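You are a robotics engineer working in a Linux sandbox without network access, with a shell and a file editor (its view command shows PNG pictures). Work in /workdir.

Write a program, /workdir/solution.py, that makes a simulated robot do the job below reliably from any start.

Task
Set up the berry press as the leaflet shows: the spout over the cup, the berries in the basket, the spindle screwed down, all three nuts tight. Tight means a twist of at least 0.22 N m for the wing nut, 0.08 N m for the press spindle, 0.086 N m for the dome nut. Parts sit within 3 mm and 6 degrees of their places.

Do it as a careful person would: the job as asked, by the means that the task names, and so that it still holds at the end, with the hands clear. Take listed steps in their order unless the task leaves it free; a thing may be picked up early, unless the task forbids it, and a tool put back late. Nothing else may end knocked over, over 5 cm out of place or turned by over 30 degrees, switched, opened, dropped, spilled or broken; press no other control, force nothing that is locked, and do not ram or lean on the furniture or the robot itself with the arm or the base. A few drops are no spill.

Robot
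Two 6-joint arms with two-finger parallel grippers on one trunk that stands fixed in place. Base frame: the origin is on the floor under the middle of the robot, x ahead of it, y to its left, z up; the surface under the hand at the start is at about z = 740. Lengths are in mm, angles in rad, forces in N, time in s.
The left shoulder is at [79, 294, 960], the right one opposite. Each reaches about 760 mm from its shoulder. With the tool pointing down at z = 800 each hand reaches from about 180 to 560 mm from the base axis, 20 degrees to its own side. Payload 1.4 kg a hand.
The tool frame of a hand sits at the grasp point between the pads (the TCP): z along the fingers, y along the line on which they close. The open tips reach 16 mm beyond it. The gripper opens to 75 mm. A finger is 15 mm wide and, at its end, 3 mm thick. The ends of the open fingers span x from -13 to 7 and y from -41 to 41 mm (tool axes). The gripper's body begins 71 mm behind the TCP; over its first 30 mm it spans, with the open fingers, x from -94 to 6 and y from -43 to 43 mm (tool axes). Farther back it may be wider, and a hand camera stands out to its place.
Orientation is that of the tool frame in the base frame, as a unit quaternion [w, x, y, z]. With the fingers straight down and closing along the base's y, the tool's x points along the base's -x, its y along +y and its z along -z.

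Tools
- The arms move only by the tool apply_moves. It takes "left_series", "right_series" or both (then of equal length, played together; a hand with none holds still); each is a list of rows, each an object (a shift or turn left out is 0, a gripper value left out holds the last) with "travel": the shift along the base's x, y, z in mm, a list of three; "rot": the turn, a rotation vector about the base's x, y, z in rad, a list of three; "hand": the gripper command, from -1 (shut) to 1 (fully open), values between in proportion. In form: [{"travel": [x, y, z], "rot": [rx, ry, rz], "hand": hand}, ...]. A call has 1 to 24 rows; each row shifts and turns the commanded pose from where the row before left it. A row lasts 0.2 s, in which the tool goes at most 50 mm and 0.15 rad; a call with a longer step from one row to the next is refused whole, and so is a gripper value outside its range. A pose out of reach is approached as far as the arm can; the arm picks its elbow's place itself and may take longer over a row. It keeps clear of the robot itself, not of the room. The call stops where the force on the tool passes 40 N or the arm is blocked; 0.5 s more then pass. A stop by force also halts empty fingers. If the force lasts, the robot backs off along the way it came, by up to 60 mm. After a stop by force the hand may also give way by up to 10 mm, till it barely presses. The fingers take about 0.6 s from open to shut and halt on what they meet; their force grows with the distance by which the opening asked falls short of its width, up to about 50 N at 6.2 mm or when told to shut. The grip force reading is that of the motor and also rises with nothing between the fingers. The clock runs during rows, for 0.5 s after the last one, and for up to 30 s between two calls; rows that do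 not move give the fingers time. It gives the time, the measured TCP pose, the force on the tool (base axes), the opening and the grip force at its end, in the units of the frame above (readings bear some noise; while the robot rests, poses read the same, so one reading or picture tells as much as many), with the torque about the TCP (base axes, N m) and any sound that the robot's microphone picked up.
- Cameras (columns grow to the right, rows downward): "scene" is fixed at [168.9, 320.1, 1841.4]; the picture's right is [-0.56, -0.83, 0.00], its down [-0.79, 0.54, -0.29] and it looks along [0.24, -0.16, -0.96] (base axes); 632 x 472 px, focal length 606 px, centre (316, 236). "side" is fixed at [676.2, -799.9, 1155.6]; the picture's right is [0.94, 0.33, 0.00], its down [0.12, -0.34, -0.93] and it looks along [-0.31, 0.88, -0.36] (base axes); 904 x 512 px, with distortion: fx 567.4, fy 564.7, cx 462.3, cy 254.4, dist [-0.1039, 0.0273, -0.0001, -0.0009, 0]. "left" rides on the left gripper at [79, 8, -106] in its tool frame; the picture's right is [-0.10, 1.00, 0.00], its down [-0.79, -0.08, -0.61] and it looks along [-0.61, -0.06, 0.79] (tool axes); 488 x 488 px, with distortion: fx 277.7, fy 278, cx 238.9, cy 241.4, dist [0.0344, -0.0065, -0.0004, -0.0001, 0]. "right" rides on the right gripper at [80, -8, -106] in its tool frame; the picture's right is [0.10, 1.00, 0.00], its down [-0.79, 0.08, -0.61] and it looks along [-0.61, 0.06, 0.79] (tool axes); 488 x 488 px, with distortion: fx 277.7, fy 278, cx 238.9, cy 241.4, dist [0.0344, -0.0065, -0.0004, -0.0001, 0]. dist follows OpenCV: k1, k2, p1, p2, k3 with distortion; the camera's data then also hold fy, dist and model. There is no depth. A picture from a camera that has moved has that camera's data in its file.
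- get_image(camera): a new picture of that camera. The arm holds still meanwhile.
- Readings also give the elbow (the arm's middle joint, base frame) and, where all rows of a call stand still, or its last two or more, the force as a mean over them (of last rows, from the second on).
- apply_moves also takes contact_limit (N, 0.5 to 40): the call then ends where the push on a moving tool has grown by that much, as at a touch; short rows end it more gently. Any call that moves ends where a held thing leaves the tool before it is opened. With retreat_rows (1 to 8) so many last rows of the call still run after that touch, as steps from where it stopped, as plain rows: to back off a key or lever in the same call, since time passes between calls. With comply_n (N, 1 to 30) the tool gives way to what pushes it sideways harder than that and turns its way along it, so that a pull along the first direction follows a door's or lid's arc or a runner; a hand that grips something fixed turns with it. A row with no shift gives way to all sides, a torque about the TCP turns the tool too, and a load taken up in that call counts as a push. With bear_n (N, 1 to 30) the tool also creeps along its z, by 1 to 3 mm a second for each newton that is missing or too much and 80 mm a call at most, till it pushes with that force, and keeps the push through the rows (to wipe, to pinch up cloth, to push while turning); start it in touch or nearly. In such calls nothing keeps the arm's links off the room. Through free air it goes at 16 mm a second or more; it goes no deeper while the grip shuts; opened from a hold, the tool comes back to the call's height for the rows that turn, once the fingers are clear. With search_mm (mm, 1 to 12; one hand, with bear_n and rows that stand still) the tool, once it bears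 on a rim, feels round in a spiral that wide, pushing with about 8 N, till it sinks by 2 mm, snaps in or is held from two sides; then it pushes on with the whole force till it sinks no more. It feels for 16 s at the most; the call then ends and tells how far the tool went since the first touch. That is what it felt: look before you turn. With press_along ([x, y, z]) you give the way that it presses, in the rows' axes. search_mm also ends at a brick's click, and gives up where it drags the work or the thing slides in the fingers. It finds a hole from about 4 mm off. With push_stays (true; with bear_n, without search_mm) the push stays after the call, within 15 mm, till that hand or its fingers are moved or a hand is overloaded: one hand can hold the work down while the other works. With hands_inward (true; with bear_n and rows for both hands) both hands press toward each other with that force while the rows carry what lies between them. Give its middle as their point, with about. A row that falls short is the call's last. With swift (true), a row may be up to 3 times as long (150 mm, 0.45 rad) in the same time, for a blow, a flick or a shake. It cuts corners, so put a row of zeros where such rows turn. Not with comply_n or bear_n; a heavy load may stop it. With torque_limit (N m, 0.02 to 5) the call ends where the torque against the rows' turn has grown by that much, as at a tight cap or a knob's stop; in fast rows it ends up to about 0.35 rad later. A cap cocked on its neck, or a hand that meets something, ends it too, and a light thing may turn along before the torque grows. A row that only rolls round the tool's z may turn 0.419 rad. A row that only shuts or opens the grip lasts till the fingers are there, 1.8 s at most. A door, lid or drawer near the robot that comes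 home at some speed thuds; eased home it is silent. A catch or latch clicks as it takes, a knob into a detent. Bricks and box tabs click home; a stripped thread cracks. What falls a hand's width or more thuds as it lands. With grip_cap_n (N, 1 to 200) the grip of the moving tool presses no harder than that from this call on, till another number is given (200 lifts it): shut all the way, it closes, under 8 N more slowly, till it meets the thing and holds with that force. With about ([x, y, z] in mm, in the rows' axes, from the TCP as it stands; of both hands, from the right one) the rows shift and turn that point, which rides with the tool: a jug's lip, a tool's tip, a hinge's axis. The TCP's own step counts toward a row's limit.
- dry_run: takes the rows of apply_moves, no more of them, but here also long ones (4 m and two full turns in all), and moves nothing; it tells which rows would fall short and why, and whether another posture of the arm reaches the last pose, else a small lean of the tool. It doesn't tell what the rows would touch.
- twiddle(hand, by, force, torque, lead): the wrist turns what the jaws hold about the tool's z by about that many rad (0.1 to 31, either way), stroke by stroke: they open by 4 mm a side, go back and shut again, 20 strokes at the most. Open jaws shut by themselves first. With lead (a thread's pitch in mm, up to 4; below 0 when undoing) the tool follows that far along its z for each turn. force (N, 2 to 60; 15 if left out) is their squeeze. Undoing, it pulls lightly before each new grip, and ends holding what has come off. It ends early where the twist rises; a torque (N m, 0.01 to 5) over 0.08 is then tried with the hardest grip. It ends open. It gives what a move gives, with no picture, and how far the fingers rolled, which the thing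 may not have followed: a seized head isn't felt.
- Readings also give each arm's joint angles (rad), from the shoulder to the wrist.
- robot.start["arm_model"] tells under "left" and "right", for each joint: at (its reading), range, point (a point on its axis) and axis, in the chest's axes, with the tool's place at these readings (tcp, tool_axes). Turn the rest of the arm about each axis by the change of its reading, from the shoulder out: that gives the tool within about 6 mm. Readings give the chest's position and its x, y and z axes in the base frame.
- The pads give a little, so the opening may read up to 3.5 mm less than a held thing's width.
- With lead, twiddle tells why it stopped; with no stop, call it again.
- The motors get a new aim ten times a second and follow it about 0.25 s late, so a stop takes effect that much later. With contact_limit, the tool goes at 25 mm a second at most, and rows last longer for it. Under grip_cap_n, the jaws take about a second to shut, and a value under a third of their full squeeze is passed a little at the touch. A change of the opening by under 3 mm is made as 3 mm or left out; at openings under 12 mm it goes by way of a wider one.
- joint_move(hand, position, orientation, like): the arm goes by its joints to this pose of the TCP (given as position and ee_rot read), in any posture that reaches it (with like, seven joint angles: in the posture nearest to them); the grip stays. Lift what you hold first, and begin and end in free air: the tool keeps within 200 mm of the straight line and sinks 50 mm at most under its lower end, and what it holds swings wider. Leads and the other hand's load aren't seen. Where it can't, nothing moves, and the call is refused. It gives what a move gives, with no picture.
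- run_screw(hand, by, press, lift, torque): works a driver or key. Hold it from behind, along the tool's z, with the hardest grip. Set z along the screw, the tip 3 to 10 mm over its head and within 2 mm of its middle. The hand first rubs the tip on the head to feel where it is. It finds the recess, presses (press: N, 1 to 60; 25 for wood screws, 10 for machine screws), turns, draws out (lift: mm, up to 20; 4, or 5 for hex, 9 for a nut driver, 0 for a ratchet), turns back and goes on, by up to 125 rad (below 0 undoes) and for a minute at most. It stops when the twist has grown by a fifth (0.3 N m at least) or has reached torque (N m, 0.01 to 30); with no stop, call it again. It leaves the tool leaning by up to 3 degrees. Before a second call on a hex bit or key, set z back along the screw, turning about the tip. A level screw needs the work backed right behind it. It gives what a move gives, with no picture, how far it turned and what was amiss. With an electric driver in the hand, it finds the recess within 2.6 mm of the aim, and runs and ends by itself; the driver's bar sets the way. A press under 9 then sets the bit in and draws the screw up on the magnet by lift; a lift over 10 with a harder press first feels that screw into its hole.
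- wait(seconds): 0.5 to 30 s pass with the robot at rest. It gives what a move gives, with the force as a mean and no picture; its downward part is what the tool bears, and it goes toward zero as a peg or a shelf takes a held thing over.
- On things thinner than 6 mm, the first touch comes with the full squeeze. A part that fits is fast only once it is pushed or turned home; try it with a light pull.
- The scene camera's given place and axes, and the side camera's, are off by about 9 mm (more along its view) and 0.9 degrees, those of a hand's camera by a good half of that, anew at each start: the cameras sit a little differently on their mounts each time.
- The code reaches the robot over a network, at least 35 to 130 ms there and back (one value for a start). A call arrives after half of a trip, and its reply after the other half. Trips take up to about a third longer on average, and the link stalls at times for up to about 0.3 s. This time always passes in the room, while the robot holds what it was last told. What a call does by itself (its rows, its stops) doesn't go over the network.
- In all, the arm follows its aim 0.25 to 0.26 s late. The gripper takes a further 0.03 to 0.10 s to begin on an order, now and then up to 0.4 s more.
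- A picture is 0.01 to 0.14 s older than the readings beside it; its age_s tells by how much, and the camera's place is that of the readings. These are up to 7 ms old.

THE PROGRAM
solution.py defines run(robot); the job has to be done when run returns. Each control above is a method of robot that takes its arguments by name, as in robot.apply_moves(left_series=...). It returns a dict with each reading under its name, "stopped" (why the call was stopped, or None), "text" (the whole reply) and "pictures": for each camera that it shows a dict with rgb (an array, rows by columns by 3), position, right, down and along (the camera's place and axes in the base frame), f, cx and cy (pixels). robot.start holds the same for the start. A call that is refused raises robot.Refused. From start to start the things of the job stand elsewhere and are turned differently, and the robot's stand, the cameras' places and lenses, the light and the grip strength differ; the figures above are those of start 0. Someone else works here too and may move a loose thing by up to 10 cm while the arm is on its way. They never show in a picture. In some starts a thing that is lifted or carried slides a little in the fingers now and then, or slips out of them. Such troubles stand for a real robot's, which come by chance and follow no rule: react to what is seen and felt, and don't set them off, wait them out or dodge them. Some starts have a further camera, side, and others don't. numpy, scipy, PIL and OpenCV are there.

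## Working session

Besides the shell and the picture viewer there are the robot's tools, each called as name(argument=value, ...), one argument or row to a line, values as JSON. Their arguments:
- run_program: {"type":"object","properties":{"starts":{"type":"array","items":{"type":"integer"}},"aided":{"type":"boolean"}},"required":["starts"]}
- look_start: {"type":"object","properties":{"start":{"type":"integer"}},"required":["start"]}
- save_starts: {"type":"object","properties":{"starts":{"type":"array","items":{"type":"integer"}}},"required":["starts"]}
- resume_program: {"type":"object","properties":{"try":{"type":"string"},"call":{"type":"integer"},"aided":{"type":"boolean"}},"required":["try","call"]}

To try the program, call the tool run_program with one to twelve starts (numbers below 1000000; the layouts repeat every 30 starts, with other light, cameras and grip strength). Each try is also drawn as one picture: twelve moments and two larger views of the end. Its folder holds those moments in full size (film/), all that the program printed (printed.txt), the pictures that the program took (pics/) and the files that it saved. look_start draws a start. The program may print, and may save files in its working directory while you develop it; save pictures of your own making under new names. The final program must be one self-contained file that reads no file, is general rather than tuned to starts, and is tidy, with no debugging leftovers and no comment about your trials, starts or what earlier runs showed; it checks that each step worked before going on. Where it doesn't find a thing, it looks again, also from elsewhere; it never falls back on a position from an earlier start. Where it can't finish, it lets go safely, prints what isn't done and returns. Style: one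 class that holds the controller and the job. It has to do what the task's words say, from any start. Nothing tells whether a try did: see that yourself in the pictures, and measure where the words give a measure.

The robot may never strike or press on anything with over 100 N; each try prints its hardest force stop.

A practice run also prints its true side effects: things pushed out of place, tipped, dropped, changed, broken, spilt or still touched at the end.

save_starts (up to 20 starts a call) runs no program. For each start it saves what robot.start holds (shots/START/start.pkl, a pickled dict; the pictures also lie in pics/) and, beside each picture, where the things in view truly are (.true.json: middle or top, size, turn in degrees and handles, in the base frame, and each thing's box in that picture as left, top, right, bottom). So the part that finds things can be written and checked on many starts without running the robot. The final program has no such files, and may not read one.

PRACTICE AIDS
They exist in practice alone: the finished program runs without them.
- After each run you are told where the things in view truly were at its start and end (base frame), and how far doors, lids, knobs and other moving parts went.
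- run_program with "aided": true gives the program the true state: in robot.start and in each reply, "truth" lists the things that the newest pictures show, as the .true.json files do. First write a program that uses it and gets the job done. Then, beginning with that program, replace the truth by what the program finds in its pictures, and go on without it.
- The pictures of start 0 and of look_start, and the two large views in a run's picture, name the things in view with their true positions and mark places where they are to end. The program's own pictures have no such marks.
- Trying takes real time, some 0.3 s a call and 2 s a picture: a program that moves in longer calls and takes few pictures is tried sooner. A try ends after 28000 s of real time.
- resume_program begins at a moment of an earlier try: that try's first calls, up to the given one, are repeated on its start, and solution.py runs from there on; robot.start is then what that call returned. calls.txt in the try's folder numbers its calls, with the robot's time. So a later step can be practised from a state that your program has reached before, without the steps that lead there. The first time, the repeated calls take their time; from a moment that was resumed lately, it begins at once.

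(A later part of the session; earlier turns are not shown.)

```bash
cd /workdir && ls src dev && wc -l src/*.py dev/*.py
```

```text
dev:
__pycache__
build.py
cal_finger.py
cal_frame.py
cal_parts.py
calls.py
core.py
ex.py
geo.py
hooks.py
log.py
mount.py
ovs.py
sheet.py
t_a.py
t_b.py
t_drag.py
t_drag2.py
t_dry.py
t_env.py
t_f.py
t_s.py
t_sysid.py
t_v.py
vis.py

src:
p1_geometry.py
p2_models.py
p3_vision.py
p4_arm.py
p5_control.py
p6_plan.py
p7_handle.py
p8_screw.py
p9_drag.py
pa_survey.py
pb_job.py
   236 src/p1_geometry.py
   202 src/p2_models.py
   280 src/p3_vision.py
   136 src/p4_arm.py
   271 src/p5_control.py
   205 src/p6_plan.py
   251 src/p7_handle.py
   115 src/p8_screw.py
   122 src/p9_drag.py
   188 src/pa_survey.py
    92 src/pb_job.py
     7 dev/build.py
    59 dev/cal_finger.py
    27 dev/cal_frame.py
    64 dev/cal_parts.py
    13 dev/calls.py
  2098 dev/core.py
    67 dev/ex.py
   175 dev/geo.py
    81 dev/hooks.py
     8 dev/log.py
    20 dev/mount.py
    13 dev/ovs.py
     9 dev/sheet.py
    32 dev/t_a.py
    14 dev/t_b.py
    45 dev/t_drag.py
    22 dev/t_drag2.py
    17 dev/t_dry.py
    13 dev/t_env.py
    13 dev/t_f.py
    34 dev/t_s.py
    31 dev/t_sysid.py
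     9 dev/t_v.py
    24 dev/vis.py
  4993 total
```

```bash
cd /workdir && cat src/p1_geometry.py src/p2_models.py
```

```text
"""Sets up the berry press as its leaflet shows.

Every part is found by fitting its known edges to the pictures. The same fits calibrate the
hand cameras and the arms' joint readings, and steer each part onto its seat. The frame is
drawn within reach first, and parts that no hand can take straight to it are handed on by
way of the table. Lengths are in mm, angles in rad; poses are 4 x 4 matrices.
"""
from collections import namedtuple
from copy import copy
from itertools import product

import cv2
import numpy as np
from numpy.linalg import inv, norm
from scipy.spatial import ConvexHull

PI = np.pi
DEG = PI / 180
UP = np.array([0.0, 0.0, 1.0])
DOWN = np.diag([-1.0, 1.0, -1.0])
TABLE = 740.0
TABLE_HALF = np.array([320.0, 600.0])
STAND = np.array([163.0, 432.0, 848.0])
WOOD = (0.235, -0.41)


# ---------------------------------------------------------------- poses

def rot_x(a):
    c, s = np.cos(a), np.sin(a)
    return np.array([[1, 0, 0], [0, c, -s], [0, s, c]])


def rot_y(a):
    c, s = np.cos(a), np.sin(a)
    return np.array([[c, 0, s], [0, 1, 0], [-s, 0, c]])


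def rot_z(a):
    c, s = np.cos(a), np.sin(a)
    return np.array([[c, -s, 0], [s, c, 0], [0, 0, 1]])


def rot_exp(vector):
    return cv2.Rodrigues(np.array(vector, float))[0]


def rot_log(R):
    v = np.array([R[2, 1] - R[1, 2], R[0, 2] - R[2, 0], R[1, 0] - R[0, 1]]) / 2
    s, c = norm(v), (np.trace(R) - 1) / 2
    if s < 1e-6:
        return v if c > 0 else cv2.Rodrigues(np.ascontiguousarray(R))[0].ravel()
    return v * np.arctan2(s, c) / s


def rot_nearest(M):
    u, _, v = np.linalg.svd(M)
    return u @ v


def pose(R=None, p=(0, 0, 0)):
    T = np.eye(4)
    if R is not None:
        T[:3, :3] = R
    T[:3, 3] = p
    return T


def flat(x, y, yaw=0.0, z=TABLE):
    """The pose of something that stands upright."""
    return pose(rot_z(yaw), (x, y, z))


def apply(T, points):
    return np.asarray(points, float) @ T[:3, :3].T + T[:3, 3]


def shifted(T, d):
    T = T.copy()
    T[..., :3, 3] += d
    return T


def nudged(T, x):
    """T shifted by x[:3] and turned by x[3:] about its own origin, along the outer axes."""
    return pose(rot_exp(x[3:]) @ T[:3, :3], T[:3, 3] + x[:3])


def offset(T, T0):
    """The x for which nudged(T0, x) is T."""
    return np.concatenate([T[:3, 3] - T0[:3, 3], rot_log(T[:3, :3] @ T0[:3, :3].T)])


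def turned(T, centre, vector):
    R = rot_exp(vector)
    return pose(R @ T[:3, :3], centre + R @ (T[:3, 3] - centre))


def unit(v):
    return v / max(norm(v), 1e-9)


def wrap(a, period=2 * PI):
    return (a + period / 2) % period - period / 2


def yaw_of(T):
    return np.arctan2(T[1, 0], T[0, 0])


def lean_of(T):
    return np.arccos(np.clip(T[2, 2], -1, 1))


def aim(heading, tilt=0.0, roll=0.0):
    """A tool that points down, leans its tips toward the heading and rolls about itself."""
    return rot_z(heading) @ rot_y(-tilt) @ rot_z(roll) @ DOWN


# ---------------------------------------------------------------- solids with visible edges

class Lathe:
    """A solid of revolution. Its profile is a list of (r, z, weight of the circle there)."""

    def __init__(self, profile, T=None, outline=1.0, step=2.0):
        self.profile = np.array(profile, float)
        self.T = pose() if T is None else T
        self.back = inv(self.T)
        self.outline, self.step = outline, step
        self.circles = [np.zeros((0, 7))]
        for r, z, weight in self.profile:
            if r > 0 and weight > 0:
                n = int(np.clip(2 * PI * r / step, 16, 90))
                c, s = np.cos(np.arange(n) * 2 * PI / n), np.sin(np.arange(n) * 2 * PI / n)
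                self.circles.append(np.stack([r * c, r * s, z + 0 * c, -s, c, 0 * c, weight + 0 * c], 1))

    def edges(self, eye):
        """Rows of point, tangent and weight along the circles and the outline."""
        e = apply(self.back, eye)
        rows = list(self.circles)
        for (r0, z0, _), (r1, z1, _) in zip(self.profile, self.profile[1:]):
            if z1 - z0 > 0.9 and self.outline:
                c = (r0 + (r1 - r0) * (e[2] - z0) / (z1 - z0)) / (np.hypot(e[0], e[1]) + 1e-9)
                for side in (1, -1) if abs(c) < 1 else ():
                    u = rot_z(np.arctan2(e[1], e[0]) + side * np.arccos(c))[:, 0]
                    rows.append(line(u * r0 + z0 * UP, u * r1 + z1 * UP, self.outline, self.step))
        rows = np.vstack(rows)
        return np.hstack([apply(self.T, rows[:, :3]), rows[:, 3:6] @ self.T[:3, :3].T, rows[:, 6:]])

    def hides(self, points, eye):
        points = apply(self.back, points)
        rays = apply(self.back, eye) - points
        length = norm(rays, axis=1)
        (x, y, z), (dx, dy, dz) = points.T, rays.T / length
        hit = np.zeros(len(points), bool)
        with np.errstate(all="ignore"):
            for (r0, z0, _), (r1, z1, _) in zip(self.profile, self.profile[1:]):
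                if z0 == z1:
                    t = (z0 - z) / dz
                    r = np.hypot(x + t * dx, y + t * dy)
                    hit |= (t > 0.3) & (t < length) & ((r - r0) * (r - r1) <= 0)
                    continue
                k = (r1 - r0) / (z1 - z0)
                r, dr = r0 + k * (z - z0), k * dz
                a, b = dx * dx + dy * dy - dr * dr, x * dx + y * dy - r * dr
                root = np.sqrt(b * b - a * (x * x + y * y - r * r))
                for t in ((-b - root) / a, (-b + root) / a):
                    h = z + t * dz
                    hit |= (t > 0.3) & (t < length) & ((h - z0) * (h - z1) <= 0)
        return hit

    def distance(self, points):
        x, y, z = apply(self.back, points).T
        spans = np.diff(self.profile[:, :2], axis=0)
        d = np.stack([np.hypot(x, y), z], 1)[:, None] - self.profile[:-1, :2]
        along = np.clip((d * spans).sum(2) / (spans ** 2).sum(1), 0, 1)
        return norm(d - along[..., None] * spans, axis=2).min(1, initial=1e3)


class Hull:
    """A convex solid, with the rows of its visible edges."""

    def __init__(self, corners, lines=()):
        self.faces = np.unique(ConvexHull(np.array(corners, float)).equations.round(7), axis=0)
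        self.rows = np.vstack([np.zeros((0, 7)), *lines])

    def edges(self, eye):
        return self.rows

    def hides(self, points, eye):
        rays = eye - points
        length = norm(rays, axis=1)
        slope = rays / length[:, None] @ self.faces[:, :3].T + 1e-12
        t = (-0.02 - points @ self.faces[:, :3].T - self.faces[:, 3]) / slope
        leave = np.minimum(np.where(slope > 0, t, 1e9).min(1), length)
        return leave - np.maximum(np.where(slope < 0, t, 0).max(1), 0) > 0.2

    def distance(self, points):
        return (points @ self.faces[:, :3].T + self.faces[:, 3]).max(1)


def line(a, b, weight, step, trim=0.0):
    u, length = unit(b - a), norm(b - a) - 2 * trim
    n = int(length / step + 1.4)
    points = a + (trim + (np.arange(n)[:, None] + 0.5) * length / n) * u
    return np.hstack([points, np.tile([*u, weight], (n, 1))])


def prism(polygon, z0, z1, weights, T=None, step=2.0, trim=0.0):
    """weights: of the lower, the upper and the upright edges."""
    low, high = (apply(pose() if T is None else T, [(x, y, z) for x, y in polygon]) for z in (z0, z1))
    pairs = (zip(low, np.roll(low, 1, 0)), zip(high, np.roll(high, 1, 0)), zip(low, high))
    lines = [line(a, b, w, step, trim) for w, group in zip(weights, pairs) if w for a, b in group]
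    return Hull(np.vstack([low, high]), lines)


def box(x0, x1, y0, y1):
    return [(x0, y0), (x1, y0), (x1, y1), (x0, y1)]


def hidden(solids, points, eye):
    hit = np.zeros(len(points), bool)
    for solid in solids:
        hit |= solid.hides(points, eye)
    return hit


def planar(numbers):
    """Complex numbers as points of the plane."""
    return np.stack([numbers.real, numbers.imag], -1)


def outside(corners, points):
    """How far points of the plane lie outside the convex outline with these corners."""
    sides = ConvexHull(corners).equations
    return (points @ sides[:, :2].T + sides[:, 2]).max(-1)

# ---------------------------------------------------------------- the parts and the fingers
# Each part has its origin at the middle of its underside. The frame's origin lies under the
# press axis, with the posts along x and the cup toward -y.

POST_X, POST_TOP, SHOULDER, PLATTER, RING_Y = 80.0, 180.6, 152.7, 52.3, -92.8
BASE_PLATE = [(-104.5, 59.7), (-104.5, -60), (-40, -127.5), (40, -127.5), (104.5, -60), (104.5, 59.7)]

SOLIDS = {
    "frame": [
        prism(BASE_PLATE, 3.5, 12, (0.3, 1, 0), step=4, trim=12),
        Lathe([(22.6, 15.5, 0.5), (22.6, 12, 0.3)], pose(p=(0, RING_Y, 0)), 0, 3),
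        Lathe([(25, 12, 0), (25, 45.4, 0), (56.7, 45.4, 0.5), (56.7, PLATTER, 1), (0, PLATTER, 0)], outline=0),
        *[Lathe([(11, 12, 0), (11, 20.6, 0.5), (6.9, 25.4, 0.3), (6.9, SHOULDER, 1), (3.9, SHOULDER, 0.3),
                 (3.9, POST_TOP, 1), (0, POST_TOP, 0)], pose(p=(x, 0, 0)), step=2.5) for x in (-POST_X, POST_X)]],
    "cup": [Lathe([(0, 0, 0), (20.7, 0, 0.5), (22.5, 30.5, 0), (23.9, 31.5, 0.7), (23.9, 33, 0.7),
                   (21.5, 33.1, 1), (18.5, 3, 0.3), (0, 3, 0)])],
    "pan": [
        Lathe([(0, 0, 0), (49.3, 0, 0.5), (50, 20, 1), (46.9, 20, 1), (46.9, 4.2, 0.5), (3.7, 4.2, 0.5),
               (3.7, 11, 1), (0, 11, 0)], step=2.5),
        prism(box(-9, 9, -82, -50), 1.3, 3.8, (0.5, 0.3, 0)),
        *[prism(box(x, x + 3, -82, -50), 3.8, 13, (0, 1, 0.5)) for x in (-9, 6)]],
    "disc": [Lathe([(5.3, 0, 0.3), (26.5, 0, 0.6), (26.5, 9.2, 1), (5.3, 9.2, 1.5), (5.3, 0, 0)])],
    "basket": [Lathe([(27.1, 0, 0.3), (30, 0, 0.6), (30, 67, 1), (27.1, 67, 1), (27.1, 0, 0)])],
    "berries": [Lathe([(0, 0, 0), (19, 0, 0.7), (23, 9, 0), (23, 24, 0), (20, 37, 0.3), (0, 41, 0)])],
    "plate": [Lathe([(0, 0, 0), (26.5, 0, 0.5), (26.5, 9, 1), (10, 9.9, 0.6), (10, 32, 1), (0, 32, 0)])],
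    "yoke": [
        prism(box(-93.7, 93.7, -11.9, 11.9), 0, 15.5, (0.7, 1, 0.5), step=2.5, trim=1),
        Lathe([(11.9, 15.5, 0.6), (11.9, 20.2, 1), (7.4, 20.2, 1), (7.4, 15.5, 0)], step=1.5),
        *[Lathe([(4.7, 15.6, 1.5)], pose(p=(x, 0, 0))) for x in (-POST_X, POST_X)]],
    "wing": [
        Lathe([(0, 0, 0), (9, 0, 0.7), (9.2, 10.3, 1), (4.4, 10.3, 1), (4.4, 2, 0), (0, 2, 0)], step=1.5),
        *[prism([(8 * s, 2.4), (18.2 * s, 7.6), (20.6 * s, 18.8), (13.5 * s, 21.3), (8.3 * s, 11)], -2, 2,
                (1, 1, 1), pose(rot_x(PI / 2)), 1.5) for s in (-1, 1)]],
    "spindle": [Lathe([(0, 0, 0), (5.3, 0, 1), (6.8, 1.5, 0), (6.8, 44.2, 0.3), (13.1, 44.2, 1), (13.1, 56.1, 1),
                       (3.8, 56.1, 0.3), (3.8, 74, 1), (0, 74, 0)], step=1.5)],
    "handle": [
        Lathe([(4.4, 0, 0.5), (13.9, 0, 1), (13.9, 10, 0.6), (4.4, 10, 1), (4.4, 0, 0)], step=1.5),
        *[Lathe([(3.8, 13, 0), (3.85, 27.1, 0), (5.1, 30.1, 0), (5.1, 36.6, 0), (2.7, 38.5, 0.7), (0, 39, 0)],
                pose(rot_z(k * PI / 2) @ rot_y(PI / 2), (0, 0, 5.2)), step=1.5) for k in range(4)]],
    "dome": [Lathe([(0, 0, 0), (9.5, 0, 1), (9.5, 7.9, 0.5), (9.05, 8.9, 0), (9.05, 12, 0.3), (6.9, 16, 0.3),
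                    (4.6, 19.1, 0.3), (0, 19.1, 0)], step=1.2)],
    "leaflet": [prism([(-96, 0), (97, 0), (60, 265), (50, 265)], -210, 210, (1, 1, 1), pose(rot_z(PI / 2) @ rot_x(PI / 2)), 12)],
    "holder": [Lathe([(0, 0, 0), (28, 0, 0.6), (28, 25.8, 1), (7.8, 25.8, 1), (7.8, 4, 0.2), (0, 4, 0)])],
}

# How much brighter, redder and bluer than the table each kind of thing is on the whole, as logarithms.
STEEL, BRASS = (0, -0.12, 0.22), (-0.43, 0.135, -0.4)
TINTS = {"frame": (-0.66, 0.52, 0.16), "cup": (-0.1, -0.12, 0.25), "pan": STEEL, "disc": (-0.14, 0.07, -0.11),
         "basket": (-0.17, -0.03, 0.08), "berries": (-0.52, 0.43, 0.38), "plate": STEEL, "yoke": (-0.79, 0.56, 0.05),
         "wing": BRASS, "spindle": (-0.12, -0.06, 0.14), "handle": (-0.77, -0.04, 0.14), "dome": BRASS,
         "leaflet": (0.22, -0.04, 0.24), "holder": (-0.9, 0.25, 0.08)}

# The share of a kind's edges that has to show for a match to be more likely right than wrong.
SHARES = {"frame": 0.25, "cup": 0.32, "pan": 0.3, "disc": 0.35, "basket": 0.36, "berries": 0.26, "plate": 0.37, "yoke": 0.27,
          "wing": 0.3, "spindle": 0.29, "handle": 0.28, "dome": 0.38, "leaflet": 0.17, "holder": 0.28}

# The order in which the kinds are sought in a picture: the plainest first, and together those that may be mixed up.
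ROUNDS = [["frame"], ["leaflet"], ["yoke", "holder", "handle", "berries", "pan"], ["cup", "plate", "disc", "wing", "dome"],
          ["basket", "spindle"]]

# Sections of a finger in the tool frame: z and thickness at its front, x, y and z of its back edge.
FINGER = [(15, 2.95, 5.1, 0.06, 15), (8, 4.27, -3.5, 0.04, 14.42), (-2, 6.0, -10.56, 0.15, 7.37),
          (-12, 7.85, -16.35, 0.19, 1.09), (-28, 14.51, -24.57, 0.78, -7.79),
          (-44, 21.21, -32.81, 1.35, -16.75), (-56, 26.01, -40.34, 1.82, -25.32)]
ROBOT = Hull(STAND * list(product((-1, 1), repeat=3)))
RAIL = Hull([(x, y, z) for x in (-94, 9) for y in (-110, 110) for z in (-100, -55)])


def finger_solids(gap, pad=0.0):
    """Both fingers at this opening; with pad, widened by that much to mask what lies near them."""
    solids = []
    for s in (-1, 1):
        cuts = [np.array([(7.09, s * (gap / 2 + thick + pad), z + pad), (xb, s * (gap / 2 + yb - pad), zb + pad),
                          (7.09, s * (gap / 2 + 0.39 - 0.06 * z - pad), z + pad)]) for z, thick, xb, yb, zb in FINGER]
        if pad:
            cuts.append(cuts[-1] + [(0, 0, -2), (-30, 0, -32), (0, 0, -2)])
            solids += [Hull(np.vstack(cuts[:4])), Hull(np.vstack(cuts[3:]))]
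            continue
        for a, b in zip(cuts, cuts[1:]):
            lines = [line(p, q, w, 1.5) for p, q, w in zip(a, b, (1, 1, 0.3))]
            solids.append(Hull(np.vstack([a, b]), lines + [line(a[0], a[2], 3, 1.5)] * (a is cuts[0])))
    return solids


def pinch(point, heading, tilt, depth):
    """The tool's pose that has the middle of the pads at point, and the tips depth below it."""
    R = aim(0, tilt)
    ahead, _, height = R @ np.transpose([(7.1, 0, -20), (7.1, 0, 15.3), (-3.5, 0, 14.4), (-11, 0, 7), (-11, 0, -20)])
    tip = height.argmin()
    level = height[tip] + depth
    middle = np.mean([np.interp(level, height[tip::way], ahead[tip::way]) for way in (1, -1)])
    return pose(rot_z(heading), point) @ pose(R, (-middle, 0, -level))


class Grip:
    """A way to pinch a part as it lies on the table.

    The pads go to one of the points, at one of the headings and tilts (in degrees), and the tips reach
    depth below it; grounded tips then rest on something. The hand comes in open by width + spare.
    """

    def __init__(self, points, headings, depth, width, spare=22, squeeze=200, grounded=True,
                 tilts=(-25, -12, 0, 15, 25, 35, 42, 48, 52)):
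        self.width, self.spare, self.squeeze, self.grounded = width, spare, squeeze, grounded
        self.height, self.open = points[0][2], min(width + spare, 75)
        self.pinches = np.array([pinch(point, np.arctan2(point[1], point[0]) * (width == 3) + heading * DEG, tilt * DEG, depth)
                                 for point in points for heading in headings for tilt in tilts])
        self.grasps = self.strains = None

    def fits(self, gap):
        """Whether the fingers, shut to this opening, have the part between them."""
        return max(self.width - 5, 0.8) < gap < self.width + 4


FAR = dict(grounded=False, tilts=(25, 40, 48, 53, 57, 60))
RIM = [48.5 * rot_z(a * DEG)[:, 0] + 14 * UP for a in range(-45, 226, 15)]
COLLAR = 12.5

# For each part: how many turns leave it alike, its weight, the grip that sets it in its place,
# and shallow or askew grips that only serve to bring it nearer.
HANDLING = {
    "cup": (24, 0.5, Grip([(0, 0, 22)], [0], 13, 44, 20, 25, False)),
    "pan": (1, 2.1, Grip(RIM, [-90, 90], 7.5, 3, grounded=False)),
    "disc": (24, 0.2, Grip([(0, 0, 5.5)], [0], 5.5, 53, 20)),
    "basket": (24, 1.5, Grip([(0, 0, 50)], [0], 13, 60, 15, 25, False)),
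    "berries": (24, 0.4, Grip([(0, 0, 29)], [0], 6, 46, 24, 5, False)),
    "plate": (24, 0.7, Grip([(0, 0, 21)], [0], 11.5, 20, 18), Grip([(0, 0, 27)], [0], 7, 20, **FAR)),
    "yoke": (2, 4.6, Grip([(x, 0, 9) for x in (0, -30, 30, -60, 60, -84, 84)], [0], 9, 24),
             Grip([(0, 0, 18.5)], range(45, 136, 9), 3, 24, 14, tilts=FAR["tilts"])),
    "wing": (2, 0.2, Grip([(0, 0, 5.5)], [0], 5.5, 18.4), Grip([(0, 0, 5.5)], [-36, -18, 18, 36], 5.5, 18.4, 26),
             Grip([(-16.5, 0, 16)], range(-30, 31, 10), 4, 4, **FAR)),
    "spindle": (24, 1.0, Grip([(COLLAR, 0, 12)], [0, 180], 12, 26, tilts=(-36, -25, -12, 0, 15, 30, 42, 48, 52)),
                Grip([(COLLAR, 0, 12)], [-22, 22, 158, 202], 12, 26, 28),
                Grip([(COLLAR - 1.3, 0, 23)], [*range(-120, -59, 10), *range(60, 121, 10)], 3, 12, **FAR)),
    "handle": (4, 0.5, Grip([(0, 0, 5.5)], [45], 5.5, 27.8, 18)),
    "dome": (24, 0.2, Grip([(0, 0, 6)], [0], 6, 19)),
}

# The leaflet's steps: the part that each one sits on and its place from there, the heights above
# that place at which it enters and at which it is let go, and how far it may lie aside.
Step = namedtuple("Step", "on place entry release play")
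STEPS = {
    "cup": Step(None, (0, RING_Y, 12), 3.5, 0, 1.5),
    "pan": Step(None, (0, 0, PLATTER), 6.3, 0, 1.5),
    "disc": Step("pan", (0, 0, 4), 6.8, 0, 1.5),
    "basket": Step("disc", (0, 0, 0), 9.2, 0, 1.5),
    "berries": Step("basket", (0, 0, 9.2), 58, 37, 5),
    "plate": Step("basket", (0, 0, 50.5), 16.5, 0, 1.5),
    "yoke": Step(None, (0, 0, SHOULDER), POST_TOP - SHOULDER, 0, 1.5),
    "wing 1": Step(None, (-POST_X, 0, SHOULDER + 15.5), 12.4, 7.8, 1.5),
    "wing 2": Step(None, (POST_X, 0, SHOULDER + 15.5), 12.4, 7.8, 1.5),
    "spindle": Step("yoke", (0, 0, -12), 32.2, 24.3, 1.5),
    "handle": Step("spindle", (0, 0, 56.1), 17.9, 0, 1.5),
    "dome": Step("spindle", (0, 0, 66.9), 7.1, 7.1, 1.5),
}

# A thread's pitch, the twist that makes it tight, the height on the part at which the fingers
# turn it, and the opening at which they go round it.
Thread = namedtuple("Thread", "pitch tight grip open")
THREADS = {"wing": Thread(1.25, 0.22, 7, 50), "spindle": Thread(6.0, 0.08, 48, 40), "dome": Thread(1.25, 0.086, 6, 33)}
RESTS = {"spindle": pose(rot_y(81.6 * DEG), (-37, 0, 6.5))}


class Part:
    """A thing on the table. It lies at spot (x, y, yaw), sits at seat in the frame, or is in a hand."""

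    def __init__(self, name, slot):
        self.name, self.kind, self.slot = name, name.split()[0], slot
        self.solids, self.rest = SOLIDS[self.kind], RESTS.get(self.kind, pose())
        self.step, self.enough = STEPS.get(name), {"berries": 0.2, "spindle": 0.25}.get(name, 0.33)
        self.spot = self.seat = None
        self.trust, self.caught = 0.0, False
        self.points = np.vstack([solid.edges(np.array([900.0, 300, 0]))[:, :3] for solid in self.solids])
        self.cloud = self.points[::len(self.points) // 90 + 1]
        self.size = norm(self.points, axis=1).max()
        self.top = apply(self.rest, self.points)[:, 2].max()
        self.radius = norm(apply(self.rest, self.points)[:, :2], axis=1).max()
        self.tint = np.array(TINTS[self.kind])
        self.turns, self.weight, *self.grips = HANDLING.get(self.kind, (24 if name == "holder" else 1, 0))
        self.grip = self.grips[0] if self.grips else None
        self.yaws = 1 if self.kind in RESTS else self.turns
        self.alike = np.array([pose(rot_z(2 * PI * k / self.turns)) for k in range(self.turns)])
        for grip in self.grips:
            grip.grasps = self.alike[:None if grip is self.grip else self.yaws] @ (inv(self.rest) @ grip.pinches)[:, None]
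            grip.strains = (self.weight * np.cross(grip.pinches[:, :3, 3], grip.pinches[:, :3, 1])[:, 2] / 170) ** 2

    def footprint(self, T):
        """Evenly spaced points round the outline that the part has from above at the pose T."""
        corners = cv2.convexHull(apply(T, self.points)[:, :2].astype(np.float32))[:, 0] @ (1, 1j)
        corners = np.append(corners, corners[0])
        marks = np.append(0, np.cumsum(np.abs(np.diff(corners))))
        return planar(np.interp(np.linspace(0, marks[-1], int(marks[-1] / 25) + 9)[1:], marks, corners))

    def spot_at(self, T):
        """The spot of the part at the pose T, turned as little from its known spot as its symmetry allows."""
        T, known = T @ inv(self.rest), 0 if self.spot is None else self.spot[2]
        return np.array([*T[:2, 3], known + wrap(yaw_of(T) - known, 2 * PI / self.yaws) * (self.yaws < 24)])

    def lift(self, grip):
        """How far above its hold the hand hovers on the table."""
        return max(45.0, self.top - grip.height + 35)
```

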